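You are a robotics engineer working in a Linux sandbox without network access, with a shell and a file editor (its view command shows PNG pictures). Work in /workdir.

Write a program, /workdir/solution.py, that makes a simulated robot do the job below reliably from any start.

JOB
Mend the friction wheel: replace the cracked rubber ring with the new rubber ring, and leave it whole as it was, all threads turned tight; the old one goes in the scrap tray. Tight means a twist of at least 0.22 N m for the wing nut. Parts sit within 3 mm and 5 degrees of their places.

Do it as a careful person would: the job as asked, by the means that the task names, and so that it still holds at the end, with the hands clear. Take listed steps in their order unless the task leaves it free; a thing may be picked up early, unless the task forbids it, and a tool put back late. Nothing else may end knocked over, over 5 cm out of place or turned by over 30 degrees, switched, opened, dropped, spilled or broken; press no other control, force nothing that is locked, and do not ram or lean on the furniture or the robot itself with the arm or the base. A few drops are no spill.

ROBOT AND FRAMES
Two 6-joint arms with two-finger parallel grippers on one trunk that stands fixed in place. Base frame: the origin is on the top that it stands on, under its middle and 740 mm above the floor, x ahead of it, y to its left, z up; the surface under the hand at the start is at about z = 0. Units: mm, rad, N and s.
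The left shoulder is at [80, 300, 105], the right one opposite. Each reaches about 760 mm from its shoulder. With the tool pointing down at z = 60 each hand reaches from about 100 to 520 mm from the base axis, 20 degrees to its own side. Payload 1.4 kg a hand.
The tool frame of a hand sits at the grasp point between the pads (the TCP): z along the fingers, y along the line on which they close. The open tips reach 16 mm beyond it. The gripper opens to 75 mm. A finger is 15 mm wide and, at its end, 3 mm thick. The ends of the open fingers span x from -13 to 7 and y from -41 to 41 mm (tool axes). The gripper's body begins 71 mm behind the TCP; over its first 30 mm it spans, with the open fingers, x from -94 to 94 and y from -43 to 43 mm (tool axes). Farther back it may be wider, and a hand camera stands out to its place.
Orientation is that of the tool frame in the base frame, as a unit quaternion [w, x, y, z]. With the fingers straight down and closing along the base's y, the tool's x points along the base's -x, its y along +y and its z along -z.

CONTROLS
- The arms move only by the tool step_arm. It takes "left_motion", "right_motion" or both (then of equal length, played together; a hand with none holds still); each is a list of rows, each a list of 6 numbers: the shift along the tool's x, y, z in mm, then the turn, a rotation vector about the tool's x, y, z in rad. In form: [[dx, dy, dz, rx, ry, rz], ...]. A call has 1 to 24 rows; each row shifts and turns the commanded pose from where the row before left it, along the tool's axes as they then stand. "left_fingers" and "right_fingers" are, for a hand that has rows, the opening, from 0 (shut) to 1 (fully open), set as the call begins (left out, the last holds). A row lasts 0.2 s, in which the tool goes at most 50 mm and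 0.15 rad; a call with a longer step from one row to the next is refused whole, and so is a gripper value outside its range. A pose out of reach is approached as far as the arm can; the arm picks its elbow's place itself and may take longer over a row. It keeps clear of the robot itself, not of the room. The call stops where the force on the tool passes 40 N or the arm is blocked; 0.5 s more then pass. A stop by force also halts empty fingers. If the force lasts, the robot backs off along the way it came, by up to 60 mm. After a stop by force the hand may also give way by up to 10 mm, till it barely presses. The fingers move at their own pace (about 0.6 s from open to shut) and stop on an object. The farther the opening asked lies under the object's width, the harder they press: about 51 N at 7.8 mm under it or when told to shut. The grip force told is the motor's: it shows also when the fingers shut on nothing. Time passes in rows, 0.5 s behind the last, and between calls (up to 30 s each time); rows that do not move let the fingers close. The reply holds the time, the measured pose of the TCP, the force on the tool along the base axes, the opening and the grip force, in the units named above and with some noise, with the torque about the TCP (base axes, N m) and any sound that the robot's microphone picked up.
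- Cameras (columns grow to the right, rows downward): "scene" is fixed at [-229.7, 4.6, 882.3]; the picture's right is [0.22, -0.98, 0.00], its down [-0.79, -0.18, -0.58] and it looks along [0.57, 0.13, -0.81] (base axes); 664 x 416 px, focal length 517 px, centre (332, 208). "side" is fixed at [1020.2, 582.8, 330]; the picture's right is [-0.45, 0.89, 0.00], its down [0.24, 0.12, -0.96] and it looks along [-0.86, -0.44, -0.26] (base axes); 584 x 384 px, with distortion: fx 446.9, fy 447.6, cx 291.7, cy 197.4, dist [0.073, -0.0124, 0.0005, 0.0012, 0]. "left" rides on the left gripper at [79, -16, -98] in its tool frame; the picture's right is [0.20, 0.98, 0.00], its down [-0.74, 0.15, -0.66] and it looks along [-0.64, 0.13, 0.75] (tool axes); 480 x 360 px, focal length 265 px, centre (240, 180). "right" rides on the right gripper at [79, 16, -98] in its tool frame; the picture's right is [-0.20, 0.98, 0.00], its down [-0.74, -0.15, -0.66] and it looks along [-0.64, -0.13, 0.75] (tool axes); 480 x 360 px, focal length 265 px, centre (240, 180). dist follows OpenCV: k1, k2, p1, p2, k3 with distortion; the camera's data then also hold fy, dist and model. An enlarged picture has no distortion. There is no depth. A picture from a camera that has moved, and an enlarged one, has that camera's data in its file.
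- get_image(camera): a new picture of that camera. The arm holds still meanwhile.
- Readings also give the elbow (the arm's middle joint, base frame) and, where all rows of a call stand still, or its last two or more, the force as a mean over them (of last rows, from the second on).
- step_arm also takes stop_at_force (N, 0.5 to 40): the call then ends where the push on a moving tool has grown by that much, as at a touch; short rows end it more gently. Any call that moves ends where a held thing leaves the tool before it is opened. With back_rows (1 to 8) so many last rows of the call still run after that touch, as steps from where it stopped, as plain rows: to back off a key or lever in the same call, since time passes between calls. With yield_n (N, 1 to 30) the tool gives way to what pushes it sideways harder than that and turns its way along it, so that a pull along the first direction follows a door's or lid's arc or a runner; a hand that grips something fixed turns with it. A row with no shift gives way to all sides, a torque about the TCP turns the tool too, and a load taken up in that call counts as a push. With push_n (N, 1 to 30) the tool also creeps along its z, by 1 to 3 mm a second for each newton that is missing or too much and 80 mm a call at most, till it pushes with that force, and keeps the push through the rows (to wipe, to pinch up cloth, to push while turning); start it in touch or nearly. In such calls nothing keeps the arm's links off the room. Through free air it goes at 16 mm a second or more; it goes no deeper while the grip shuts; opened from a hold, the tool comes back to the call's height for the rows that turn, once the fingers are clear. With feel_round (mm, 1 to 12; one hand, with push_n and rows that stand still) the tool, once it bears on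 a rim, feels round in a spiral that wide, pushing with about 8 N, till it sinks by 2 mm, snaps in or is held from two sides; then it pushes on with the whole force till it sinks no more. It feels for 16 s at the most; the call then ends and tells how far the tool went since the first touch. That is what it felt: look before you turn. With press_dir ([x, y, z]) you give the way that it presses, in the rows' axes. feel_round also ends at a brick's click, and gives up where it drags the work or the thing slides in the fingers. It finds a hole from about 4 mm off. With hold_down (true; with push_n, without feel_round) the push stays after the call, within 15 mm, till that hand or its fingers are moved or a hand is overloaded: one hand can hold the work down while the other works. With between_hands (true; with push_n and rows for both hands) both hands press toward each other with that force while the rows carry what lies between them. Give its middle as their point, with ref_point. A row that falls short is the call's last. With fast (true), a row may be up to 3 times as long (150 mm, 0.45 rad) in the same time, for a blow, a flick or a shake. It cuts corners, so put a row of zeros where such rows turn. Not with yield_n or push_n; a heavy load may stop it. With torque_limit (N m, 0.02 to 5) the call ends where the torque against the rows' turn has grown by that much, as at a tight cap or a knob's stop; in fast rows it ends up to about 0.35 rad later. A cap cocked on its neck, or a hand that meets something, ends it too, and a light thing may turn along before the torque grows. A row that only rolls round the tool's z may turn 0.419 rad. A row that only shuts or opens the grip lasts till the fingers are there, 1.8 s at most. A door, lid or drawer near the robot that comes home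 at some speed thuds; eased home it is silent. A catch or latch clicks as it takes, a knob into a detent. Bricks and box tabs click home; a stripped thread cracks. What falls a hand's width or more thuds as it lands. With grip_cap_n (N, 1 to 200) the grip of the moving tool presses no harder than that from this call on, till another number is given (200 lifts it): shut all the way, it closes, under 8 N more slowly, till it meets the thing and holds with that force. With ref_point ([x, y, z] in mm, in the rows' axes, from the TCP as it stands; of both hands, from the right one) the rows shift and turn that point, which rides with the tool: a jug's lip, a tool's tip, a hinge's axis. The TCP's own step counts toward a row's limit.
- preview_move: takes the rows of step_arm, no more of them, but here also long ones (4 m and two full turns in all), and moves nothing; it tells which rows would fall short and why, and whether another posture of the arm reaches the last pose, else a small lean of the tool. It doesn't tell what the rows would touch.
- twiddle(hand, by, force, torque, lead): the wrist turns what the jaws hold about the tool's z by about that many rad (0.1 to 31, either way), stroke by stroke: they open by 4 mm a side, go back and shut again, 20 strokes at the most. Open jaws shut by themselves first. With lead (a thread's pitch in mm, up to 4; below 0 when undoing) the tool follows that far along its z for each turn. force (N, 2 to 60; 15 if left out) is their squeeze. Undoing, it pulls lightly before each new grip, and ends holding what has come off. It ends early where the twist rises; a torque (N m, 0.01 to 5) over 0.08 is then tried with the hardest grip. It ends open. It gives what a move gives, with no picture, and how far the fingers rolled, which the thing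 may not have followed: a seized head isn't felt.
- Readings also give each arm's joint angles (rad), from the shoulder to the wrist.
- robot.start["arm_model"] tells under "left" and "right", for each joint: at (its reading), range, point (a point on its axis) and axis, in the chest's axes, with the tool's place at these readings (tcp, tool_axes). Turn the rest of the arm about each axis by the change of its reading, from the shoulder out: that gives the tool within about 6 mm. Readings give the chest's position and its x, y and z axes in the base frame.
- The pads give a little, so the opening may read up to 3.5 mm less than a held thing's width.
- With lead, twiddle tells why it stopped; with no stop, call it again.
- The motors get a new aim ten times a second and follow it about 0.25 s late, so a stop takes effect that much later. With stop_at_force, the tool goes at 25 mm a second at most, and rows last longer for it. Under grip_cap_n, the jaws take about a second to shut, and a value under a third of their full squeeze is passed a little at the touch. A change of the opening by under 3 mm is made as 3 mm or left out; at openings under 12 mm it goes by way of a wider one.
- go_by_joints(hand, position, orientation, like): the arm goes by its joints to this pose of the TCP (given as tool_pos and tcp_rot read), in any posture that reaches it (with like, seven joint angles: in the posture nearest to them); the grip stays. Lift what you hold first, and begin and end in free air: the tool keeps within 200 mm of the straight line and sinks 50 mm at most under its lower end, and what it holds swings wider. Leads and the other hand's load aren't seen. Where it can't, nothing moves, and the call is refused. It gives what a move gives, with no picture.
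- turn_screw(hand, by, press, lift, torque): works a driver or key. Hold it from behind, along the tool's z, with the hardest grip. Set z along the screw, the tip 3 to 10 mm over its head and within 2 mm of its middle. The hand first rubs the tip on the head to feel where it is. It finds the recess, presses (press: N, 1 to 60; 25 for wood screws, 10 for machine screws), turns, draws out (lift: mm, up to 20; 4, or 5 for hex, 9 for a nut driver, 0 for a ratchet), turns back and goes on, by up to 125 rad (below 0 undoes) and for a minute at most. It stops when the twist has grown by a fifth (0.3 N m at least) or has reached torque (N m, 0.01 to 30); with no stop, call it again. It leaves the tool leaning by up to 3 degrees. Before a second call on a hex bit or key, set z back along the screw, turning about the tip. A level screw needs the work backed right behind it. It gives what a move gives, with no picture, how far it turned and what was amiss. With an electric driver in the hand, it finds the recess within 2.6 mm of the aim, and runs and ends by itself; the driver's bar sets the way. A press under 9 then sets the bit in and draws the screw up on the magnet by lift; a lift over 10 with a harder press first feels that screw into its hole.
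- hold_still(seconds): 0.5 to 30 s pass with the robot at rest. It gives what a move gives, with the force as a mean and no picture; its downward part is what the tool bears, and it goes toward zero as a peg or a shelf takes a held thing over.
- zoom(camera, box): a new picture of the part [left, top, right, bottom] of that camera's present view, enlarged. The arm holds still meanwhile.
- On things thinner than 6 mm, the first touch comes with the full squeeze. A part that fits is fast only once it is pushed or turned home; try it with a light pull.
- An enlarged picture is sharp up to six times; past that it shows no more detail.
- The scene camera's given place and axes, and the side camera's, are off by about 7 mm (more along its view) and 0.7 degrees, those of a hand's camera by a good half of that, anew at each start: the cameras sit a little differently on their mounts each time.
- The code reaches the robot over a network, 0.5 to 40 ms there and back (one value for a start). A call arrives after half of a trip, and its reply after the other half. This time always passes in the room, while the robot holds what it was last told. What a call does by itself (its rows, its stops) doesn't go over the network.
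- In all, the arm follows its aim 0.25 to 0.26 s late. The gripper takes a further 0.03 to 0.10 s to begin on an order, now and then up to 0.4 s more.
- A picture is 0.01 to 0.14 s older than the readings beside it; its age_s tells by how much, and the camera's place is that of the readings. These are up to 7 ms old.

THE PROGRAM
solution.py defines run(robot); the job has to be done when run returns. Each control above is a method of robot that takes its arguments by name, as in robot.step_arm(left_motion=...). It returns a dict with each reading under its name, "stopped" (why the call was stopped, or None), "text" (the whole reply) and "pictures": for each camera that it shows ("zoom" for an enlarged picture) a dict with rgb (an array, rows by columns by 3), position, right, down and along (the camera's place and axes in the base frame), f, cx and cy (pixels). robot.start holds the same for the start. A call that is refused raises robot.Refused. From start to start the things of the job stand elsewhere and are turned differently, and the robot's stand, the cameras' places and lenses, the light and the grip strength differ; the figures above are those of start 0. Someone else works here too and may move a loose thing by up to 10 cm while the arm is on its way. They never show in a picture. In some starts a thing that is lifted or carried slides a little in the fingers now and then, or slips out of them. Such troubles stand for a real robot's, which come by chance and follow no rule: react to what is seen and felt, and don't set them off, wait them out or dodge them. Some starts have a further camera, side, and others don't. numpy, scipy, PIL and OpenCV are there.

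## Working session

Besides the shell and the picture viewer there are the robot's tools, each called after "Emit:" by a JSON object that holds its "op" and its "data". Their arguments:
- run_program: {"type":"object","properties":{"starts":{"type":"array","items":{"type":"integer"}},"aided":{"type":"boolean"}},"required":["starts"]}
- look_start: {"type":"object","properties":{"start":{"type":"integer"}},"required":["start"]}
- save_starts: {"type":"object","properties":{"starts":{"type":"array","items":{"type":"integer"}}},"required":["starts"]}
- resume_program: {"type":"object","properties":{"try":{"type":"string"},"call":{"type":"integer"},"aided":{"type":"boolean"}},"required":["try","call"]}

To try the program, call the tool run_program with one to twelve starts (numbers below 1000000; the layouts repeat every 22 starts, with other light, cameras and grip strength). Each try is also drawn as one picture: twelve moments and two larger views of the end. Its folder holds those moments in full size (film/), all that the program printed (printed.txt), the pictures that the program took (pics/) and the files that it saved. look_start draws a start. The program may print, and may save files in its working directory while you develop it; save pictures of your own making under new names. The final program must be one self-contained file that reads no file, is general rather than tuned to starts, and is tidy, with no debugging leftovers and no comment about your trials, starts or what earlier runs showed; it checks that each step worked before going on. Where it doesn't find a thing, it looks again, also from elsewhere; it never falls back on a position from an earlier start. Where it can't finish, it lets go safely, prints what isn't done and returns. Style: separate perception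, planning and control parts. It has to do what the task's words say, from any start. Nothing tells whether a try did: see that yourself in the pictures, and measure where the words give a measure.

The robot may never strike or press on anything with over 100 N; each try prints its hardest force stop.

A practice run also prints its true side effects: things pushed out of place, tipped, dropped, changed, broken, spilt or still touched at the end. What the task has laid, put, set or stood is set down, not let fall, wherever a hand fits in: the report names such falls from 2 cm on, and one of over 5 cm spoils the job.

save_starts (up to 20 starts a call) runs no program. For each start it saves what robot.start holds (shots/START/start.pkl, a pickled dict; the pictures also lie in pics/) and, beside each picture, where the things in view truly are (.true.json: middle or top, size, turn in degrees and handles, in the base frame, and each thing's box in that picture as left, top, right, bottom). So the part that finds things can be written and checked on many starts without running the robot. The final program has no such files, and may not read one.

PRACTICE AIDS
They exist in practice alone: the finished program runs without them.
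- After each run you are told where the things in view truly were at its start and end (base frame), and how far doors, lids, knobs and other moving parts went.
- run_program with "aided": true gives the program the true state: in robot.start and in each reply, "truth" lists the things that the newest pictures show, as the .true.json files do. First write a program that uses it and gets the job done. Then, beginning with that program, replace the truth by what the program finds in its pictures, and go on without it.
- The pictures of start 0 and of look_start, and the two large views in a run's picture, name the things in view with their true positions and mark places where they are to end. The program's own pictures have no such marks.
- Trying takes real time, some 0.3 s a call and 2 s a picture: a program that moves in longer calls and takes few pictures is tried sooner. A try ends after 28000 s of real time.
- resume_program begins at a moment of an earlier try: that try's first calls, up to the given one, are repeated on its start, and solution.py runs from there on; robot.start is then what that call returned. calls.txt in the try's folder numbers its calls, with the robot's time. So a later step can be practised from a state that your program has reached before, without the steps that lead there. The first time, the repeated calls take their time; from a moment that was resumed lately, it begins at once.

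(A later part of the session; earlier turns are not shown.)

Emit:
{"op": "run_program", "data": {"starts": [23,24,27,29,31,34,36,39,12,17,18,14], "aided": true}}

```text
start 23: the program ran to its end; ended at 422 s after 172 calls; force stops 0; side effects: none; picture: runs/021_start23/film.png
truly, at the start (base frame, mm): new rubber ring middle [145.0, 78.0, 8.0], turned -43.0 degrees; clamp plate middle [332.0, 233.0, 56.0], turned -135.0 degrees; wing nut middle [301.0, 202.0, 59.0], turned -135.0 degrees; wing nut middle [376.0, 222.0, 59.0], turned -135.0 degrees; wing nut middle [321.0, 277.0, 59.0], turned -135.0 degrees; cracked rubber ring middle [332.0, 233.0, 38.0], turned -135.0 degrees; scrap top [473.0, 499.0, 4.0], turned -155.0 degrees; leaflet middle [591.0, 147.0, 133.0], turned -149.0 degrees; scrap tray middle [473.0, 499.0, 15.0], turned -155.0 degrees
truly, at the end (base frame, mm): new rubber ring middle [145.0, 78.0, 8.0], turned -43.0 degrees; clamp plate middle [332.0, 233.0, 56.0], turned -135.0 degrees; wing nut middle [168.0, -53.0, 10.0], turned 43.0 degrees; wing nut middle [332.0, 256.0, 59.0], turned 154.0 degrees; wing nut middle [230.0, -6.0, 6.0], turned 138.0 degrees; cracked rubber ring middle [332.0, 233.0, 38.0], turned -135.0 degrees; scrap top [473.0, 499.0, 4.0], turned -155.0 degrees; leaflet middle [591.0, 147.0, 133.0], turned -149.0 degrees; scrap tray middle [473.0, 499.0, 15.0], turned -155.0 degrees

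start 24: the program ran to its end; ended at 460 s after 172 calls; force stops 0; side effects: none; picture: runs/021_start24/film.png
truly, at the start (base frame, mm): new rubber ring middle [147.0, -128.0, 8.0], turned -113.0 degrees; clamp plate middle [297.0, 127.0, 56.0], turned -135.0 degrees; wing nut middle [265.0, 95.0, 59.0], turned -135.0 degrees; wing nut middle [340.0, 116.0, 59.0], turned -135.0 degrees; wing nut middle [285.0, 171.0, 59.0], turned -135.0 degrees; cracked rubber ring middle [297.0, 127.0, 38.0], turned -135.0 degrees; scrap top [492.0, 270.0, 4.0], turned -167.0 degrees; scrap tray middle [492.0, 270.0, 15.0], turned -167.0 degrees; leaflet middle [551.0, -69.0, 133.0], turned -135.0 degrees
truly, at the end (base frame, mm): new rubber ring middle [147.0, -128.0, 8.0], turned -113.0 degrees; clamp plate middle [297.0, 127.0, 56.0], turned -135.0 degrees; wing nut middle [264.0, 257.0, 10.0], turned -56.0 degrees; wing nut middle [277.0, 110.0, 61.0], turned 16.0 degrees; wing nut middle [227.0, 1.0, 7.0], turned -136.0 degrees; cracked rubber ring middle [297.0, 127.0, 38.0], turned -135.0 degrees; scrap top [492.0, 270.0, 4.0], turned -167.0 degrees; scrap tray middle [492.0, 270.0, 15.0], turned -167.0 degrees; leaflet middle [551.0, -69.0, 133.0], turned -135.0 degrees

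start 27: the program ran to its end; ended at 419 s after 164 calls; force stops 0; side effects: none; picture: runs/021_start27/film.png
truly, at the start (base frame, mm): new rubber ring middle [198.0, 40.0, 8.0], turned -148.0 degrees; clamp plate middle [403.0, 233.0, 56.0], turned -135.0 degrees; wing nut middle [371.0, 202.0, 59.0], turned -135.0 degrees; wing nut middle [447.0, 222.0, 59.0], turned -135.0 degrees; wing nut middle [391.0, 277.0, 59.0], turned -135.0 degrees; cracked rubber ring middle [403.0, 233.0, 38.0], turned -135.0 degrees; scrap top [561.0, 480.0, 4.0], turned -151.0 degrees; scrap tray middle [561.0, 480.0, 15.0], turned -151.0 degrees; leaflet middle [694.0, 121.0, 133.0], turned -126.0 degrees
truly, at the end (base frame, mm): new rubber ring middle [198.0, 40.0, 8.0], turned -148.0 degrees; clamp plate middle [403.0, 233.0, 56.0], turned -135.0 degrees; wing nut middle [334.0, 343.0, 10.0], turned 125.0 degrees; wing nut middle [421.0, 229.0, 55.0], turned 83.0 degrees; wing nut middle [279.0, 294.0, 6.0], turned 138.0 degrees; cracked rubber ring middle [403.0, 233.0, 38.0], turned -135.0 degrees; scrap top [561.0, 480.0, 4.0], turned -151.0 degrees; leaflet middle [694.0, 121.0, 133.0], turned -126.0 degrees; scrap tray middle [561.0, 480.0, 15.0], turned -151.0 degrees

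start 29: the program ran to its end; ended at 432 s after 170 calls; force stops 0; side effects: none; picture: runs/021_start29/film.png
truly, at the start (base frame, mm): new rubber ring middle [205.0, -6.0, 8.0], turned -135.0 degrees; clamp plate middle [403.0, 163.0, 56.0], turned -135.0 degrees; wing nut middle [371.0, 131.0, 59.0], turned -135.0 degrees; wing nut middle [447.0, 151.0, 59.0], turned -135.0 degrees; wing nut middle [391.0, 206.0, 59.0], turned -135.0 degrees; cracked rubber ring middle [403.0, 163.0, 38.0], turned -135.0 degrees; scrap top [531.0, 432.0, 4.0], turned -110.0 degrees; scrap tray middle [531.0, 432.0, 15.0], turned -110.0 degrees; leaflet middle [625.0, -74.0, 133.0], turned -133.0 degrees
truly, at the end (base frame, mm): new rubber ring middle [205.0, -6.0, 8.0], turned -135.0 degrees; clamp plate middle [403.0, 163.0, 56.0], turned -135.0 degrees; wing nut middle [294.0, 235.0, 10.0], turned -85.0 degrees; wing nut middle [414.0, 199.0, 59.0], turned -143.0 degrees; wing nut middle [293.0, 49.0, 7.0], turned 47.0 degrees; cracked rubber ring middle [403.0, 163.0, 38.0], turned -135.0 degrees; scrap top [531.0, 432.0, 4.0], turned -110.0 degrees; scrap tray middle [531.0, 432.0, 15.0], turned -110.0 degrees; leaflet middle [625.0, -74.0, 133.0], turned -133.0 degrees

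start 31: the program ran to its end; ended at 422 s after 168 calls; force stops 0; side effects: none; picture: runs/021_start31/film.png
truly, at the start (base frame, mm): new rubber ring middle [281.0, 237.0, 8.0], turned 50.0 degrees; clamp plate middle [438.0, 198.0, 56.0], turned -135.0 degrees; wing nut middle [407.0, 166.0, 59.0], turned -135.0 degrees; wing nut middle [482.0, 186.0, 59.0], turned -135.0 degrees; wing nut middle [427.0, 241.0, 59.0], turned -135.0 degrees; cracked rubber ring middle [438.0, 198.0, 38.0], turned -135.0 degrees; scrap top [681.0, 305.0, 4.0], turned -134.0 degrees; scrap tray middle [681.0, 305.0, 15.0], turned -134.0 degrees; leaflet middle [557.0, -68.0, 133.0], turned -126.0 degrees
truly, at the end (base frame, mm): new rubber ring middle [281.0, 237.0, 8.0], turned 50.0 degrees; clamp plate middle [438.0, 198.0, 56.0], turned -135.0 degrees; wing nut middle [342.0, 106.0, 10.0], turned 174.0 degrees; wing nut middle [475.0, 206.0, 59.0], turned 115.0 degrees; wing nut middle [431.0, 336.0, 10.0], turned -115.0 degrees; cracked rubber ring middle [438.0, 198.0, 38.0], turned -135.0 degrees; scrap top [681.0, 305.0, 4.0], turned -134.0 degrees; scrap tray middle [681.0, 305.0, 15.0], turned -134.0 degrees; leaflet middle [557.0, -68.0, 133.0], turned -126.0 degrees

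start 34: the program ran to its end; ended at 413 s after 168 calls; force stops 0; side effects: none; picture: runs/021_start34/film.png
truly, at the start (base frame, mm): new rubber ring middle [205.0, 28.0, 8.0], turned -14.0 degrees; clamp plate middle [403.0, 233.0, 56.0], turned -135.0 degrees; wing nut middle [371.0, 202.0, 59.0], turned -135.0 degrees; wing nut middle [447.0, 222.0, 59.0], turned -135.0 degrees; wing nut middle [391.0, 277.0, 59.0], turned -135.0 degrees; cracked rubber ring middle [403.0, 233.0, 38.0], turned -135.0 degrees; scrap top [595.0, 374.0, 4.0], turned -107.0 degrees; scrap tray middle [595.0, 374.0, 15.0], turned -107.0 degrees; leaflet middle [679.0, 77.0, 133.0], turned -132.0 degrees
truly, at the end (base frame, mm): new rubber ring middle [205.0, 28.0, 8.0], turned -14.0 degrees; clamp plate middle [403.0, 233.0, 56.0], turned -135.0 degrees; wing nut middle [296.0, 157.0, 10.0], turned 91.0 degrees; wing nut middle [379.0, 240.0, 59.0], turned 125.0 degrees; wing nut middle [249.0, 279.0, 7.0], turned 136.0 degrees; cracked rubber ring middle [403.0, 233.0, 38.0], turned -135.0 degrees; scrap top [595.0, 374.0, 4.0], turned -107.0 degrees; scrap tray middle [595.0, 374.0, 15.0], turned -107.0 degrees; leaflet middle [679.0, 77.0, 133.0], turned -132.0 degrees

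start 36: the program ran to its end; ended at 428 s after 172 calls; force stops 0; side effects: none; picture: runs/021_start36/film.png
truly, at the start (base frame, mm): new rubber ring middle [207.0, -81.0, 8.0], turned 91.0 degrees; clamp plate middle [332.0, 92.0, 56.0], turned -135.0 degrees; wing nut middle [301.0, 60.0, 59.0], turned -135.0 degrees; wing nut middle [376.0, 80.0, 59.0], turned -135.0 degrees; wing nut middle [321.0, 135.0, 59.0], turned -135.0 degrees; cracked rubber ring middle [332.0, 92.0, 38.0], turned -135.0 degrees; scrap top [599.0, 260.0, 4.0], turned -146.0 degrees; scrap tray middle [599.0, 260.0, 15.0], turned -146.0 degrees; leaflet middle [624.0, -67.0, 133.0], turned -137.0 degrees
truly, at the end (base frame, mm): new rubber ring middle [207.0, -81.0, 8.0], turned 91.0 degrees; clamp plate middle [332.0, 92.0, 56.0], turned -135.0 degrees; wing nut middle [363.0, 246.0, 10.0], turned -98.0 degrees; wing nut middle [364.0, 99.0, 59.0], turned 2.0 degrees; wing nut middle [293.0, 214.0, 10.0], turned -42.0 degrees; cracked rubber ring middle [332.0, 92.0, 38.0], turned -135.0 degrees; scrap top [599.0, 260.0, 4.0], turned -146.0 degrees; leaflet middle [624.0, -67.0, 133.0], turned -137.0 degrees; scrap tray middle [599.0, 260.0, 15.0], turned -146.0 degrees

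start 39: the program ran to its end; ended at 433 s after 174 calls; force stops 0; side effects: none; picture: runs/021_start39/film.png
truly, at the start (base frame, mm): new rubber ring middle [255.0, -23.0, 8.0], turned -18.0 degrees; clamp plate middle [403.0, 163.0, 56.0], turned -135.0 degrees; wing nut middle [371.0, 131.0, 59.0], turned -135.0 degrees; wing nut middle [447.0, 151.0, 59.0], turned -135.0 degrees; wing nut middle [391.0, 206.0, 59.0], turned -135.0 degrees; cracked rubber ring middle [403.0, 163.0, 38.0], turned -135.0 degrees; scrap top [534.0, 366.0, 4.0], turned -122.0 degrees; scrap tray middle [534.0, 366.0, 15.0], turned -122.0 degrees; leaflet middle [679.0, -44.0, 133.0], turned -133.0 degrees
truly, at the end (base frame, mm): new rubber ring middle [255.0, -23.0, 8.0], turned -18.0 degrees; clamp plate middle [403.0, 163.0, 56.0], turned -135.0 degrees; wing nut middle [281.0, 202.0, 10.0], turned -61.0 degrees; wing nut middle [381.0, 185.0, 55.0], turned -139.0 degrees; wing nut middle [259.0, 299.0, 10.0], turned -134.0 degrees; cracked rubber ring middle [403.0, 163.0, 38.0], turned -135.0 degrees; scrap top [534.0, 366.0, 4.0], turned -122.0 degrees; scrap tray middle [534.0, 366.0, 15.0], turned -122.0 degrees; leaflet middle [679.0, -44.0, 133.0], turned -133.0 degrees

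start 12: the program ran to its end; ended at 403 s after 162 calls; force stops 0; side effects: none; picture: runs/021_start12/film.png
truly, at the start (base frame, mm): new rubber ring middle [205.0, 28.0, 8.0], turned -14.0 degrees; clamp plate middle [403.0, 233.0, 56.0], turned -135.0 degrees; wing nut middle [371.0, 202.0, 59.0], turned -135.0 degrees; wing nut middle [447.0, 222.0, 59.0], turned -135.0 degrees; wing nut middle [391.0, 277.0, 59.0], turned -135.0 degrees; cracked rubber ring middle [403.0, 233.0, 38.0], turned -135.0 degrees; scrap top [595.0, 374.0, 4.0], turned -107.0 degrees; scrap tray middle [595.0, 374.0, 15.0], turned -107.0 degrees; leaflet middle [679.0, 77.0, 133.0], turned -132.0 degrees
truly, at the end (base frame, mm): new rubber ring middle [205.0, 28.0, 8.0], turned -14.0 degrees; clamp plate middle [403.0, 233.0, 56.0], turned -135.0 degrees; wing nut middle [302.0, 313.0, 10.0], turned 163.0 degrees; wing nut middle [427.0, 234.0, 59.0], turned 75.0 degrees; wing nut middle [275.0, 191.0, 6.0], turned -142.0 degrees; cracked rubber ring middle [403.0, 233.0, 38.0], turned -135.0 degrees; scrap tray middle [595.0, 374.0, 15.0], turned -107.0 degrees; leaflet middle [679.0, 77.0, 133.0], turned -132.0 degrees

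start 17: the program ran to its end; ended at 421 s after 169 calls; force stops 0; side effects: none; picture: runs/021_start17/film.png
truly, at the start (base frame, mm): new rubber ring middle [255.0, -23.0, 8.0], turned -18.0 degrees; clamp plate middle [403.0, 163.0, 56.0], turned -135.0 degrees; wing nut middle [371.0, 131.0, 59.0], turned -135.0 degrees; wing nut middle [447.0, 151.0, 59.0], turned -135.0 degrees; wing nut middle [391.0, 206.0, 59.0], turned -135.0 degrees; cracked rubber ring middle [403.0, 163.0, 38.0], turned -135.0 degrees; scrap top [534.0, 366.0, 4.0], turned -122.0 degrees; scrap tray middle [534.0, 366.0, 15.0], turned -122.0 degrees; leaflet middle [679.0, -44.0, 133.0], turned -133.0 degrees
truly, at the end (base frame, mm): new rubber ring middle [255.0, -23.0, 8.0], turned -18.0 degrees; clamp plate middle [403.0, 163.0, 56.0], turned -135.0 degrees; wing nut middle [309.0, 251.0, 10.0], turned -34.0 degrees; wing nut middle [410.0, 120.0, 59.0], turned 101.0 degrees; wing nut middle [276.0, 109.0, 10.0], turned 32.0 degrees; cracked rubber ring middle [403.0, 163.0, 38.0], turned -135.0 degrees; scrap top [534.0, 366.0, 4.0], turned -122.0 degrees; scrap tray middle [534.0, 366.0, 15.0], turned -122.0 degrees; leaflet middle [679.0, -44.0, 133.0], turned -133.0 degrees

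start 18: the program ran to its end; ended at 428 s after 169 calls; force stops 0; side effects: none; picture: runs/021_start18/film.png
truly, at the start (base frame, mm): new rubber ring middle [149.0, -97.0, 8.0], turned 80.0 degrees; clamp plate middle [368.0, 127.0, 56.0], turned -135.0 degrees; wing nut middle [336.0, 95.0, 59.0], turned -135.0 degrees; wing nut middle [411.0, 116.0, 59.0], turned -135.0 degrees; wing nut middle [356.0, 171.0, 59.0], turned -135.0 degrees; cracked rubber ring middle [368.0, 127.0, 38.0], turned -135.0 degrees; scrap top [583.0, 258.0, 4.0], turned -112.0 degrees; scrap tray middle [583.0, 258.0, 15.0], turned -112.0 degrees; leaflet middle [585.0, -110.0, 133.0], turned -135.0 degrees
truly, at the end (base frame, mm): new rubber ring middle [149.0, -97.0, 8.0], turned 80.0 degrees; clamp plate middle [368.0, 127.0, 56.0], turned -135.0 degrees; wing nut middle [274.0, 37.0, 10.0], turned -138.0 degrees; wing nut middle [377.0, 189.0, 54.0], turned -46.0 degrees; wing nut middle [326.0, 241.0, 7.0], turned -26.0 degrees; cracked rubber ring middle [368.0, 127.0, 38.0], turned -135.0 degrees; scrap top [583.0, 258.0, 4.0], turned -112.0 degrees; scrap tray middle [583.0, 258.0, 15.0], turned -112.0 degrees; leaflet middle [585.0, -110.0, 133.0], turned -135.0 degrees

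start 14: the program ran to its end; ended at 421 s after 166 calls; force stops 0; side effects: none; picture: runs/021_start14/film.png
truly, at the start (base frame, mm): new rubber ring middle [207.0, -81.0, 8.0], turned 91.0 degrees; clamp plate middle [332.0, 92.0, 56.0], turned -135.0 degrees; wing nut middle [301.0, 60.0, 59.0], turned -135.0 degrees; wing nut middle [376.0, 80.0, 59.0], turned -135.0 degrees; wing nut middle [321.0, 135.0, 59.0], turned -135.0 degrees; cracked rubber ring middle [332.0, 92.0, 38.0], turned -135.0 degrees; scrap top [599.0, 260.0, 4.0], turned -146.0 degrees; scrap tray middle [599.0, 260.0, 15.0], turned -146.0 degrees; leaflet middle [624.0, -67.0, 133.0], turned -137.0 degrees
truly, at the end (base frame, mm): new rubber ring middle [207.0, -81.0, 8.0], turned 91.0 degrees; clamp plate middle [332.0, 92.0, 56.0], turned -135.0 degrees; wing nut middle [358.0, 221.0, 10.0], turned -77.0 degrees; wing nut middle [369.0, 97.0, 59.0], turned -47.0 degrees; wing nut middle [280.0, 191.0, 10.0], turned -51.0 degrees; cracked rubber ring middle [332.0, 92.0, 38.0], turned -135.0 degrees; scrap top [599.0, 260.0, 4.0], turned -146.0 degrees; scrap tray middle [599.0, 260.0, 15.0], turned -146.0 degrees; leaflet middle [624.0, -67.0, 133.0], turned -137.0 degrees
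```

```bash
cd /workdir; ls; ls src dev; wc -l src/*; ls runs | tail -30
```

```text
__pycache__
dev
pics
runs
shots
solution.py
solution_020_final.py
src
src_018
start0
dev:
a.png
b.png
b.py
ba.py
build.sh
cams.py
ck_bare.pkl
col.py
dbg.py
dead.py
e1.py
e2.py
e3.py
e4.py
e5.py
e6.py
err.py
fba.py
fing.py
g1.py
g2.py
head.py
hull.py
kin.py
lay.py
lg.py
lib.py
load.py
m0.png
m1.png
m2.png
m3.png
mods.py
mont.py
mt.py
play.py
poses.pkl
reach.py
rec.py
resp.py
t1.py
t3.py
t_a.py
t_find.py
t_fine.py
t_fine2.py
t_held.py
t_lag.py
t_map.py
t_nut.py
t_plan.py
t_spot.py
tail.py
v1.py
vis0.py
wing.py
x.sh
x10.py
x11.py
x7.py
x8.py
x9.py
xd.py
xh.py
xp.py

src:
p0.py
p1.py
p2.py
p3.py
p4.py
  125 src/p0.py
  458 src/p1.py
  241 src/p2.py
  377 src/p3.py
  440 src/p4.py
 1641 total
018_start3
018_start4
018_start6
018_start8
018_start9
019_start13
020_start0
020_start10
020_start11
020_start13
020_start15
020_start16
020_start19
020_start2
020_start21
020_start5
020_start7
020_start8
021_start12
021_start14
021_start17
021_start18
021_start23
021_start24
021_start27
021_start29
021_start31
021_start34
021_start36
021_start39
```

```bash
cd /workdir; cat src/p0*; cat src/p1*
```

```text
"""Replaces the rubber ring of the friction wheel.

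One arm undoes the three wing nuts, parks them and the clamp plate on the table, lays the
cracked ring in the scrap tray, seats the new ring, and puts the plate and the nuts back.
The other arm only helps to search, and fetches the new ring if that lies out of reach.

Units are mm, rad, N and N m. A pose is a 4 x 4 matrix. The origin of a part lies in the
middle of its underside; that of the wheel lies on the table, with x towards a stud.
"""
from collections import namedtuple
from functools import cached_property, partial

import cv2
import numpy as np
from scipy.optimize import least_squares
from scipy.spatial.transform import Rotation

# --------------------------------------------------------------------------------------
# Dimensions
# --------------------------------------------------------------------------------------

DISC_R, DISC_TOP = 68.0, 30.0
STUD_ANGLES = np.arange(3) * 2 * np.pi / 3
STUDS = 45.0 * np.stack([np.cos(STUD_ANGLES), np.sin(STUD_ANGLES), np.zeros(3)], 1)
STUD_R, STUD_TOP, STUD_TOP_R, PITCH = 4.0, 58.5, 3.1, 1.25
STUD_HEAD = np.array([(STUD_R, 57.4), (STUD_TOP_R, STUD_TOP)])
RING_R, RING_WALL_R, RING_H = 76.0, 68.0, 16.0
RING_SECTION = np.array([(60, 0.7), (60.7, 0), (70, 0), (73.2, 1.6), (75.2, 4.5), (76, 8),
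                         (75.2, 11.5), (73.2, 14.4), (70, 16), (60.7, 16), (60, 15.3)])
PLATE_SEAT = DISC_TOP + RING_H
PLATE_R, PLATE_H, PLATE_EDGE, HOLE_R = 68.0, 2.5, 1.5, 4.7
HUB_R, HUB_BORE, HUB_TOP = 12.45, 9.3, 20.6
NUT_SEAT = PLATE_SEAT + PLATE_H
NUT_R, NUT_BORE, NUT_H, WING_R = 6.7, 4.4, 10.0, 18.0
WING_CREST = np.array([(8.5, 12.5), (10, 15), (11.5, 17.5), (13.2, 18.5), (15, 19.5), (16.2, 18.5)])
TRAY_HALF, TRAY_FLOOR, TRAY_RIM = 100.0, 4.0, 30.0
TRAY_SECTION = np.array([(95, 0), (TRAY_HALF, TRAY_RIM)])
TIP, FULL_OPENING = 16.0, 75.0


# --------------------------------------------------------------------------------------
# Geometry
# --------------------------------------------------------------------------------------

def frame(rotation, position):
    pose = np.eye(4)
    pose[:3, :3], pose[:3, 3] = rotation, position
    return pose


def apply(pose, points):
    return np.asarray(points, float) @ pose[:3, :3].T + pose[:3, 3]


def invert(pose):
    return frame(pose[:3, :3].T, -pose[:3, :3].T @ pose[:3, 3])


def turn(vector):
    return cv2.Rodrigues(np.asarray(vector, float))[0]


def from_step(step):
    return frame(turn(step[3:6]), step[:3])


def to_step(pose):
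    return np.r_[pose[:3, 3], Rotation.from_matrix(pose[:3, :3]).as_rotvec()]


def shift(x=0.0, y=0.0, z=0.0):
    return frame(np.eye(3), [x, y, z])


def spin(angle):
    return frame(turn([0, 0, angle]), [0, 0, 0])


def flat(position, yaw=0.0):
    return frame(turn([0, 0, yaw]), position)


def at_height(point, height):
    return np.array([point[0], point[1], height], float)


def facing(pose, yaw):
    """This pose turned about its own z to a yaw."""
    return pose @ spin(yaw - yaw_of(pose))


def tool_down(position, heading, lean=0.0):
    """A tool that points down, its camera facing the heading and its fingers leaning that way."""
    return frame(turn([0, 0, heading]) @ turn([0, -lean, 0]) @ np.diag([-1.0, 1.0, -1.0]), position)


def yaw_of(pose):
    return np.arctan2(pose[1, 0], pose[0, 0])


def tilt_of(pose):
    return np.arccos(np.clip(pose[2, 2], -1, 1))


def heading_of(tool):
    return np.arctan2(-tool[0, 1], tool[1, 1])


def wrap(angle, period=2 * np.pi):
    return (angle + period / 2) % period - period / 2


def direction(angle):
    return np.stack([np.cos(angle), np.sin(angle), np.zeros_like(angle)], -1)


def apart(first, second):
    """The level distance between points."""
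    return np.linalg.norm(np.asarray(first)[..., :2] - np.asarray(second)[..., :2], axis=-1)


def orthonormal(matrix):
    u, _, v = np.linalg.svd(matrix)
    return u @ v


# --------------------------------------------------------------------------------------
# Perception: pictures
# --------------------------------------------------------------------------------------

TABLE_COLOUR = np.array([0.82, 1.0, 1.17])
FINGER_HULLS = (
    np.array([(6, 0, 16), (6, 2.5, 15), (-5, 0, 16), (-15.5, 0, 5), (-25, 0, -8), (6, 8.5, -14),
              (6, 11, -27), (12, 0, -27), (-38, 0, -30)]),
    np.array([(6, 11, -27), (12, 0, -27), (-38, 0, -30), (-55, 0, -68), (20, 0, -68), (20, 16, -70), (0, 40, -66)]))
PALM_HULL = np.array([(x, y, z) for x, z in ((-26, -66), (10, -90)) for y in (-110, 110)])


def gripper_hulls(tool, opening):
    fingers = [(hull + [0, opening / 2, 0]) * [1, side, 1] for hull in FINGER_HULLS for side in (-1, 1)]
    return [apply(tool, hull) for hull in fingers + [PALM_HULL]]


def ring_hulls(pose):
    sections = [apply(pose @ spin(angle), np.insert(RING_SECTION, 1, 0, 1)) for angle in np.linspace(0, 2 * np.pi, 25)]
    return [np.r_[first, second] for first, second in zip(sections, sections[1:])]


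def colour_balance(rgb):
    """Gains that take a camera's colour cast away, judged by the table, the bluest large thing."""
    pixels = cv2.GaussianBlur(rgb.astype(np.float32), (0, 0), 2)[::4, ::4].reshape(-1, 3)
    pixels = pixels[pixels[:, 2] > 80]
    blueness = (pixels[:, 2] - pixels[:, 0]) / (pixels[:, 2] + pixels[:, 0])
    table = np.median(pixels[blueness > np.percentile(blueness, 80)], 0)
    return (TABLE_COLOUR * table[1] / table).astype(np.float32)


class Picture:
    """A picture with its camera's pose and the convex hulls that block its view.

    Its properties are maps of one feature each.
    """

    def __init__(self, raw, balance, pose=None, hulls=()):
        self.rgb, self.balance = raw["rgb"], balance
        self.focal = raw["f"]
        self.centre = np.array([raw["cx"], raw["cy"]]) - 0.5
        axes = orthonormal(np.stack([raw["right"], raw["down"], raw["along"]], 1))
        self.pose = frame(axes, raw["position"]) if pose is None else pose
        self.hulls = list(hulls)

    @property
    def eye(self):
        return self.pose[:3, 3]

    def project(self, points):
        local = apply(invert(self.pose), points)
        return self.centre + self.focal * local[..., :2] / np.maximum(local[..., 2:], 1e-3)

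    def sample(self, feature, pixels):
        """A feature at these pixels; NaN outside the picture."""
        grid = np.clip(pixels, -9, 9000).astype(np.float32)
        values = cv2.remap(getattr(self, feature).astype(np.float32), grid.reshape(len(grid), -1, 2), None,
                           cv2.INTER_LINEAR, borderMode=cv2.BORDER_CONSTANT, borderValue=float("nan"))
        return values.reshape(grid.shape[:-1])

    def shows(self, mask, points):
        """Whether these points of the room appear within a mask and clear of the gripper."""
        pixels = self.project(points)
        return (self.sample(mask, pixels) > 0.5) & (self.sample("hidden", pixels) < 0.5)

    def sees(self, points):
        return self.sample("hidden", self.project(points)) < 0.5

    @cached_property
    def smooth(self):
        return cv2.GaussianBlur(self.rgb.astype(np.float32), (0, 0), 0.7) * self.balance

    @cached_property
    def value(self):
        return self.smooth.max(2) / 100

    @cached_property
    def brightness(self):
        return np.log(self.smooth.mean(2) + 10)

    @cached_property
    def goldness(self):
        return np.clip(self.smooth[..., :2].min(2) - self.smooth[..., 2], 0, None) / 100

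    @cached_property
    def blueness(self):
        return (self.smooth[..., 2] - self.smooth[..., 0]) / (self.smooth[..., 2] + self.smooth[..., 0] + 10)

    @cached_property
    def redness(self):
        return (self.smooth[..., 0] - self.smooth[..., 1:].max(2)) / (self.smooth[..., 0] + 20)

    @cached_property
    def unlike_brown(self):
        return self.brightness + 3 * np.abs(self.blueness + 0.07)

    @cached_property
    def gold(self):
        return (self.goldness * 100 / (self.smooth[..., :2].max(2) + 20) > 0.27) & ~self.red

    @cached_property
    def red(self):
        return self.redness > 0.35

    @cached_property
    def table_value(self):
        blue = (self.blueness > 0.11) & (self.value > 0.7)
        return np.median(self.value[blue]) if blue.mean() > 0.02 else 1.5

    @cached_property
    def table(self):
        return (self.blueness > 0.105) & (self.value > 0.55 * self.table_value) & (self.value < 1.6 * self.table_value)

    @cached_property
    def black(self):
        return (self.value < 0.5 * self.table_value) & (self.blueness < 0.09) & ~self.red

    @cached_property
    def brown(self):
        dull = (self.value > 0.42 * self.table_value) & (self.value < 1.25 * self.table_value)
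        return dull & (self.blueness < -0.02) & ~self.red & ~self.gold

    @cached_property
    def hidden(self):
        mask = np.zeros(self.rgb.shape[:2], np.uint8)
        for hull in self.hulls:
            cv2.fillConvexPoly(mask, cv2.convexHull(self.project(hull).round().astype(np.int32)), 1)
        size = 2 * int(1 + self.focal / 250) + 1
        return cv2.dilate(mask, np.ones((size, size), np.uint8))


# --------------------------------------------------------------------------------------
# Perception: fitting the outlines of a part to the edges in a picture
# --------------------------------------------------------------------------------------

# At an outline, the feature rises outwards (sign 1), falls (-1) or does either (0).
Outline = namedtuple("Outline", "points along outward feature sign threshold")
Edge = namedtuple("Edge", "feature sign threshold")


class Fit(namedtuple("Fit", "pose support seen")):
    """A part's pose and, for each outline, how many points met an edge and how many were in view."""

    def holds(self, share=0.5, least=30):
        return self.support.sum() >= max(least, share * self.seen.sum())


def circle(centre, radius, count, edge):
    outward = direction(np.arange(count) * 2 * np.pi / count)
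    return Outline(np.asarray(centre) + radius * outward, np.cross([0, 0, 1.0], outward), outward, *edge)


def segment(start, end, outward, count, edge):
    start, end = np.asarray(start, float), np.asarray(end, float)
    along = np.tile((end - start) / np.linalg.norm(end - start), (count, 1))
    return Outline(np.linspace(start, end, count), along, np.tile(np.asarray(outward, float), (count, 1)), *edge)


def silhouette(centre, section, eye, outer, count, edge):
    """The outer or inner silhouette, seen from the eye, of a round part with this (radius, height) section."""
    outline, eye = circle(centre, 0, count, edge), eye - centre
    angles = np.arctan2(section[:, 0] - (outline.outward @ eye)[:, None], eye[2] - section[:, 1])
    radii, heights = section[angles.argmax(1) if outer else angles.argmin(1)].T
    return outline._replace(points=outline.points + outline.outward * radii[:, None] + np.outer(heights, [0, 0, 1]))


def find_edges(picture, pose, outline, reach):
    """The strongest edge within so many pixels across each point of an outline."""
    at = picture.project(apply(pose, outline.points))
    tangent = picture.project(apply(pose, outline.points + 0.1 * outline.along)) - at
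    normal = tangent[:, ::-1] * [1, -1] / (np.linalg.norm(tangent, axis=1, keepdims=True) + 1e-9)
    outward = picture.project(apply(pose, outline.points + 0.1 * outline.outward)) - at
    normal *= np.sign((outward * normal).sum(1, keepdims=True))
    offsets = np.arange(-reach - 1, reach + 1.01, 0.5)
    profile = picture.sample(outline.feature, at[:, None] + offsets[:, None] * normal[:, None])
    slope = np.nan_to_num(profile[:, 4:] - profile[:, :-4])
    slope = slope * outline.sign if outline.sign else np.abs(slope)
    rows, best = np.arange(len(at)), slope.argmax(1)
    peak = np.clip(best, 1, slope.shape[1] - 2)
    before, top, after = (slope[rows, peak + k] for k in (-1, 0, 1))
    fraction = np.clip(0.25 * (before - after) / np.minimum(before - 2 * top + after, -1e-9), -0.5, 0.5)
    edges = at + (offsets[peak + 2] + fraction)[:, None] * normal
    visible = picture.sample("hidden", at) < 0.1
    found = visible & (best == peak) & (top > outline.threshold) & (picture.sample("hidden", edges) < 0.1)
    return visible, found, edges, normal


def fit_outlines(picture, pose, outlines, reaches, freedom):
    """Refines a pose; freedom is how far it may be off along and about its own axes."""
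    freedom, step = np.asarray(freedom, float), np.zeros(6)
    points = np.concatenate([outline.points for outline in outlines])

    def misfit(trial):
        return ((picture.project(apply(pose @ from_step(trial * freedom), points)) - edges) * normals).sum(1)

    for reach in reaches:
        matches = [find_edges(picture, pose @ from_step(step * freedom), outline, reach) for outline in outlines]
        visible, found, edges, normals = (np.concatenate(column) for column in zip(*matches))
        for scale in np.geomspace(reach / 2, max(0.4, reach / 8), 6):
            error = misfit(step)
            slopes = np.stack([(misfit(step + 1e-4 * unit) - error) / 1e-4 for unit in np.eye(6)], 1) * found[:, None]
            weighted = slopes.T / (scale ** 2 + error ** 2)
            step = step - np.linalg.solve(weighted @ slopes + np.eye(6), weighted @ error + step)
    starts = np.cumsum([0] + [len(outline.points) for outline in outlines[:-1]])
    close = found & (np.abs(misfit(step)) < 1.0)
    DEBUG.fit = (picture, pose @ from_step(step * freedom), outlines)  # dev
    return Fit(pose @ from_step(step * freedom), np.add.reduceat(close * 1, starts), np.add.reduceat(visible * 1, starts))


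def finger_outlines(opening):
    edges = [((4.2, 0, 16), (-3.3, 0, 16), (0, 0, 1)), ((-6.3, 0, 14.5), (-14.8, 0, 5.5), (-1, 0, 1)),
             ((-16.6, 0, 3), (-24.2, 0, -7.4), (-1, 0, 0.6)), ((5.8, 4.1, 8.8), (5.6, 8.2, -12.8), (0, 1, 0))]
    offset = np.array([0, opening / 2, 0])
    return [segment((start + offset) * mirror, (end + offset) * mirror, outward * mirror, 12, Edge("value", 1, 0.08))
            for start, end, outward in edges for mirror in np.array([(1, -1, 1), (1, 1, 1)])]


ANY_EDGE = Edge("brightness", 0, 0.08)
INTO_GOLD, OUT_OF_GOLD = Edge("goldness", 1, 0.15), Edge("goldness", -1, 0.15)


def plate_outlines(height=0.0):
    return [circle((0, 0, height + PLATE_EDGE), PLATE_R, 160, OUT_OF_GOLD),
            circle((0, 0, height + HUB_TOP), HUB_BORE, 48, ANY_EDGE),
            circle((0, 0, height + HUB_TOP), HUB_R, 48, ANY_EDGE)]


def hole_outlines(eye):
    section = np.array([(HOLE_R, 0), (HOLE_R, PLATE_H)])
    return [silhouette(stud, section, eye, False, 32, INTO_GOLD) for stud in STUDS]


def stud_outlines(studs=range(3)):
    return [circle(STUDS[k] + [0, 0, STUD_TOP], STUD_TOP_R, 24, ANY_EDGE) for k in studs]


def stud_head_outlines(stud, eye):
    """The flanks and the far side of a stud's head, against the plate."""
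    edge, away = Edge("blueness", -1, 0.08), direction(np.arctan2(*(stud - eye)[1::-1]))
    head = silhouette(stud, STUD_HEAD, eye, True, 48, edge)
    far = head.outward @ away > 0
    sides = np.outer([1, -1], np.cross(away, [0, 0, 1]))
    return [Outline(head.points[far], head.along[far], head.outward[far], *edge)] + [
        segment(at_height(stud + STUD_R * side, STUD_TOP - 5), at_height(stud + STUD_R * side, STUD_TOP - 1), side, 6, edge)
        for side in sides]


def wheel_outlines(nuts):
    """The wheel with its plate on and tight nuts on these studs."""
    return (plate_outlines(PLATE_SEAT) + stud_outlines(k for k in range(3) if k not in nuts)
            + [circle(STUDS[k] + [0, 0, NUT_SEAT + NUT_H], NUT_R, 32, INTO_GOLD) for k in nuts])


def ring_outlines(eye, mask):
    feature = "value" if mask == "black" else "unlike_brown"
    return [silhouette(np.zeros(3), RING_SECTION, eye, sign > 0, 120, Edge(feature, sign, 0.14)) for sign in (1, -1)]


# --------------------------------------------------------------------------------------
# Perception: finding the things
# --------------------------------------------------------------------------------------

CELL = 5.0
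GRID = np.stack(np.meshgrid(np.arange(0, 900, CELL), np.arange(-750, 750, CELL), [0.0], indexing="ij"), -1)[:, :, 0]
Spot = namedtuple("Spot", "pose score")


def from_above(picture, mask, height):
    """A mask as it lies on the table's grid, for things at this height."""
    points = GRID + [0, 0, height]
    steep = apart(points, picture.eye) < 3.5 * (picture.eye[2] - height)
    return picture.shows(mask, points) & steep


def spot_round(picture, height, bands, spokes=24):
    """The middle of the round thing that best shows each band's mask at that band's radius."""
    maps = {mask: from_above(picture, mask, height) for _, mask in bands}
    votes = np.zeros(GRID.shape[:2], np.float32)
    for way in direction(np.arange(spokes) * 2 * np.pi / spokes)[:, :2]:
        votes += np.all([np.roll(maps[mask], -np.round(radius * way / CELL).astype(int), (0, 1)) for radius, mask in bands], 0)
    votes = cv2.GaussianBlur(votes, (0, 0), 1.0) / spokes
    best = np.unravel_index(votes.argmax(), votes.shape)
    return Spot(flat(GRID[best]), votes[best])


def spot_wheel(picture):
    return spot_round(picture, PLATE_SEAT, [(28, "gold"), (60, "gold"), (90, "table")])


def spot_plate(picture):
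    return spot_round(picture, PLATE_H, [(28, "gold"), (60, "gold"), (78, "table")])


def spot_ring(picture, mask):
    return spot_round(picture, RING_H / 2, [(38, "table"), (RING_WALL_R, mask), (97, "table")])


def spot_tray(picture):
    """The square that holds the most red and the least bare table."""
    red, table = from_above(picture, "red", TRAY_RIM / 2), from_above(picture, "table", TRAY_RIM / 2)
    evidence = red.astype(np.float32) - table
    x, y = np.meshgrid(*[np.arange(-30, 31) * CELL] * 2, indexing="ij")
    best = Spot(None, -np.inf)
    for yaw in np.radians(np.arange(0, 90, 5)):
        extent = np.maximum(abs(x * np.cos(yaw) + y * np.sin(yaw)), abs(y * np.cos(yaw) - x * np.sin(yaw)))
        square = (extent < TRAY_HALF + CELL).astype(np.float32)
        scores = cv2.filter2D(evidence, -1, square / square.sum(), borderType=cv2.BORDER_CONSTANT)
        at = np.unravel_index(scores.argmax(), scores.shape)
        if scores[at] > best.score:
            best = Spot(flat(GRID[at], yaw), scores[at])
    return best


def stud_yaw(picture, pose, height):
    """The turn of a plate that lays its three studs, holes or nuts on what isn't gold."""
    marks = np.concatenate([circle(stud + [0, 0, height], radius, 12, ANY_EDGE).points for stud in STUDS for radius in (2, 4)])
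    yaws = np.radians(np.arange(120.0))
    points = np.array([apply(pose @ spin(yaw), marks) for yaw in yaws])
    hits = (picture.sees(points) & ~picture.shows("gold", points)).sum(1)
    return yaws[np.convolve(np.tile(hits, 3), np.ones(5), "same")[120:240].argmax()]


def best_guess(score, mean, spread, count=1200, rounds=10):
    """Narrows a cloud of guesses down to the one that scores best."""
    noise = np.random.default_rng(0).standard_normal((rounds, count, len(mean)))
    for scatter in noise:
        guesses = mean + spread * scatter
        best = guesses[np.argsort(score(guesses))[-count // 25:]]
        mean, spread = best.mean(0), 0.3 * np.asarray(spread) + best.std(0)
    return mean


def rough_round(picture, near, mask, inside, outside):
    """The pose, level or not, of a round part that shows a mask at some radii and not at others."""
    points = np.concatenate([circle(np.zeros(3), radius, 24, ANY_EDGE).points for radius in inside + outside])
    weights = np.repeat([1 / len(inside)] * len(inside) + [-0.7 / len(outside)] * len(outside), 24)

    def score(steps):
        turned = np.einsum("nij,pj->npi", Rotation.from_rotvec(steps[:, 3:]).as_matrix(), points)
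        return picture.shows(mask, turned + steps[:, None, :3]) @ weights - 10 * (steps[:, 3:] ** 2).sum(1)

    return from_step(best_guess(score, np.r_[at_height(near[:3, 3], 25), 0, 0, 0], [30, 30, 20, 0.2, 0.2, 0]))


def find_wheel(picture, near):
    """The whole wheel, nuts on."""
    outlines, freedom = wheel_outlines(range(3)), [10, 10, 10, 0.07, 0.07, 0.1]
    pose = fit_outlines(picture, near, outlines[:1], [28, 20, 12, 5], [12, 12, 10, 0.07, 0.07, 0]).pose
    pose = pose @ spin(stud_yaw(picture, pose, NUT_SEAT + NUT_H))
    pose = fit_outlines(picture, pose, outlines[:1] + outlines[3:], [10, 5], freedom).pose
    fit = fit_outlines(picture, pose, outlines, [3, 2], freedom)
    return fit.pose if fit.holds(0.55, 120) else None


def fit_plate(picture, pose, slack=4.0):
    """The plate keeps its yaw unless two of its holes show."""
    eye, freedom = apply(invert(pose), picture.eye), [slack] * 3 + [slack / 80] * 3
    rim = fit_outlines(picture, pose, plate_outlines()[:1], [4 * slack, 2 * slack, 4], freedom[:5] + [0]).pose
    turned = rim @ spin(wrap(stud_yaw(picture, rim, PLATE_EDGE), 2 * np.pi / 3))
    fit = fit_outlines(picture, turned, plate_outlines() + hole_outlines(eye), [4, 3, 2], freedom)
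    if not fit.holds(0.45, 100):
        return None
    return fit.pose if (fit.support[3:] > 8).sum() >= 2 else facing(fit.pose, yaw_of(pose))


def find_plate(picture, near):
    return fit_plate(picture, rough_round(picture, near, "gold", [30, 63], [73]))


def fit_ring(picture, pose, mask, slack=4.0):
    for reaches in ([3 * slack, 1.5 * slack], [4, 2]):
        outlines = ring_outlines(apply(invert(pose), picture.eye), mask)
        fit = fit_outlines(picture, pose, outlines, reaches, [slack] * 3 + [slack / 100] * 2 + [0])
        pose = fit.pose
    return pose if fit.holds(0.5, 60) else None


def find_ring(picture, near, mask):
    return fit_ring(picture, rough_round(picture, near, mask, [63, 73], [50, 86]) @ shift(z=-RING_H / 2), mask, 6.0)


def find_tray(picture, pose):
    for reaches in ([30, 15], [6, 3]):
        sides = silhouette(np.zeros(3), TRAY_SECTION, apply(invert(pose), picture.eye), True, 4, ANY_EDGE)
        outlines = [segment(middle - 80 * along, middle + 80 * along, outward, 30, Edge("redness", -1, 0.15))
                    for middle, along, outward in zip(*sides[:3])]
        fit = fit_outlines(picture, pose, outlines, reaches, [15, 15, 7, 0.015, 0.015, 0.09])
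        pose = fit.pose
    return pose if (fit.support >= 6).sum() >= 3 and fit.holds(0.6) else None


def wing_yaw(picture, nut, feature):
    """The turn of an upright nut that lays the crests of its wings on the least of a background's feature."""
    crests = np.array([(side * radius, y, height) for radius, height in WING_CREST for side in (-1, 1) for y in (-1, 0, 1)])
    yaws = np.radians(np.arange(0, 180, 3.0))
    points = np.array([apply(nut @ spin(yaw), crests) for yaw in yaws])
    values = picture.sample(feature, picture.project(points))
    background = np.nanmedian(values)
    evidence = np.where(picture.sees(points), background - values, 0).sum(1)
    return yaws[np.convolve(np.tile(evidence, 3), np.ones(3), "same")[60:120].argmax()]


def nut_outlines(outer=ANY_EDGE, inner=ANY_EDGE):
    """The edges of a nut's top face; its flanks mirror what is round it."""
    return [circle((0, 0, NUT_H), NUT_R, 60, outer), circle((0, 0, NUT_H), NUT_BORE, 40, inner)]


def spot_nut(picture, near, within, but=()):
    """The upright nut on the table that shows best within so far of a place: a grey top round a bore."""
    steps = np.arange(-within - 30, within + 30, 0.7)
    points = np.stack(np.meshgrid(near[0] + steps, near[1] + steps, [near[2] + NUT_H], indexing="ij"), -1)[:, :, 0]
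    seen = picture.sees(points)
    grey = np.nan_to_num(np.clip(1 - picture.sample("blueness", picture.project(points)) / 0.15, 0, 1)) * seen
    clutter = seen & ~picture.shows("table", points)
    radius = np.hypot(*np.meshgrid(*[np.arange(-40, 41) * 0.7] * 2))

    def mean(image, inner, outer):
        band = ((radius >= inner) & (radius < outer)).astype(np.float32)
        return cv2.filter2D(image.astype(np.float32), -1, band / band.sum())

    scores = mean(grey, NUT_BORE + 0.5, NUT_R - 0.5) - mean(grey, NUT_R + 1, NUT_R + 4) - 2 * mean(clutter, 20, 28)
    scores *= (apart(points, near) < within) * mean(seen, 0, NUT_R + 4)
    for other in but:
        scores *= apart(points, other) > WING_R
    best = np.unravel_index(scores.argmax(), scores.shape)
    return Spot(flat(at_height(points[best], near[2])), scores[best])


def find_nut(picture, near, within, but=()):
    """A nut standing on the table, with x along its wings."""
    spot = spot_nut(picture, near, within, but)
    if spot.score < 0.3:
        return None
    outlines = nut_outlines(Edge("blueness", 1, 0.04), Edge("blueness", -1, 0.04))
    fit = fit_outlines(picture, spot.pose, outlines, [5, 3, 2], [2, 2, 1, 0, 0, 0])
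    return fit.pose @ spin(wing_yaw(picture, fit.pose, "blueness")) if fit.holds(0.35, 25) else None


def fit_held_nut(picture, pose):
    """A nut between the fingers, which fix its place along y."""
    pose = fit_outlines(picture, pose, nut_outlines(), [30, 15, 6], [3, 0.3, 2, 0, 0, 0]).pose
    fit = fit_outlines(picture, pose, nut_outlines(), [5, 2], [2, 0.3, 2, 0, 0.05, 0])
    return fit.pose if fit.holds(0.45, 30) else None


def fit_stud(picture, stud):
    """The place of a bare stud that stands out of the plate."""
    outlines = stud_head_outlines(np.zeros(3), picture.eye - stud)
    fit = fit_outlines(picture, flat(stud), outlines, [picture.focal / 50, picture.focal / 150 + 1, 2], [2, 2, 0, 0, 0, 0])
    return fit.pose[:3, 3] if fit.holds(0.55, 20) else None


# For each large thing: how it is spotted from afar, and how and from what height its pose is found.
Finder = namedtuple("Finder", "spot find height", defaults=[220.0])
RING_MASKS = {"old ring": "brown", "new ring": "black"}
FINDERS = {"wheel": Finder(spot_wheel, find_wheel), "plate": Finder(spot_plate, find_plate), "tray": Finder(spot_tray, find_tray, 300.0),
           **{name: Finder(partial(spot_ring, mask=mask), partial(find_ring, mask=mask)) for name, mask in RING_MASKS.items()}}
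```

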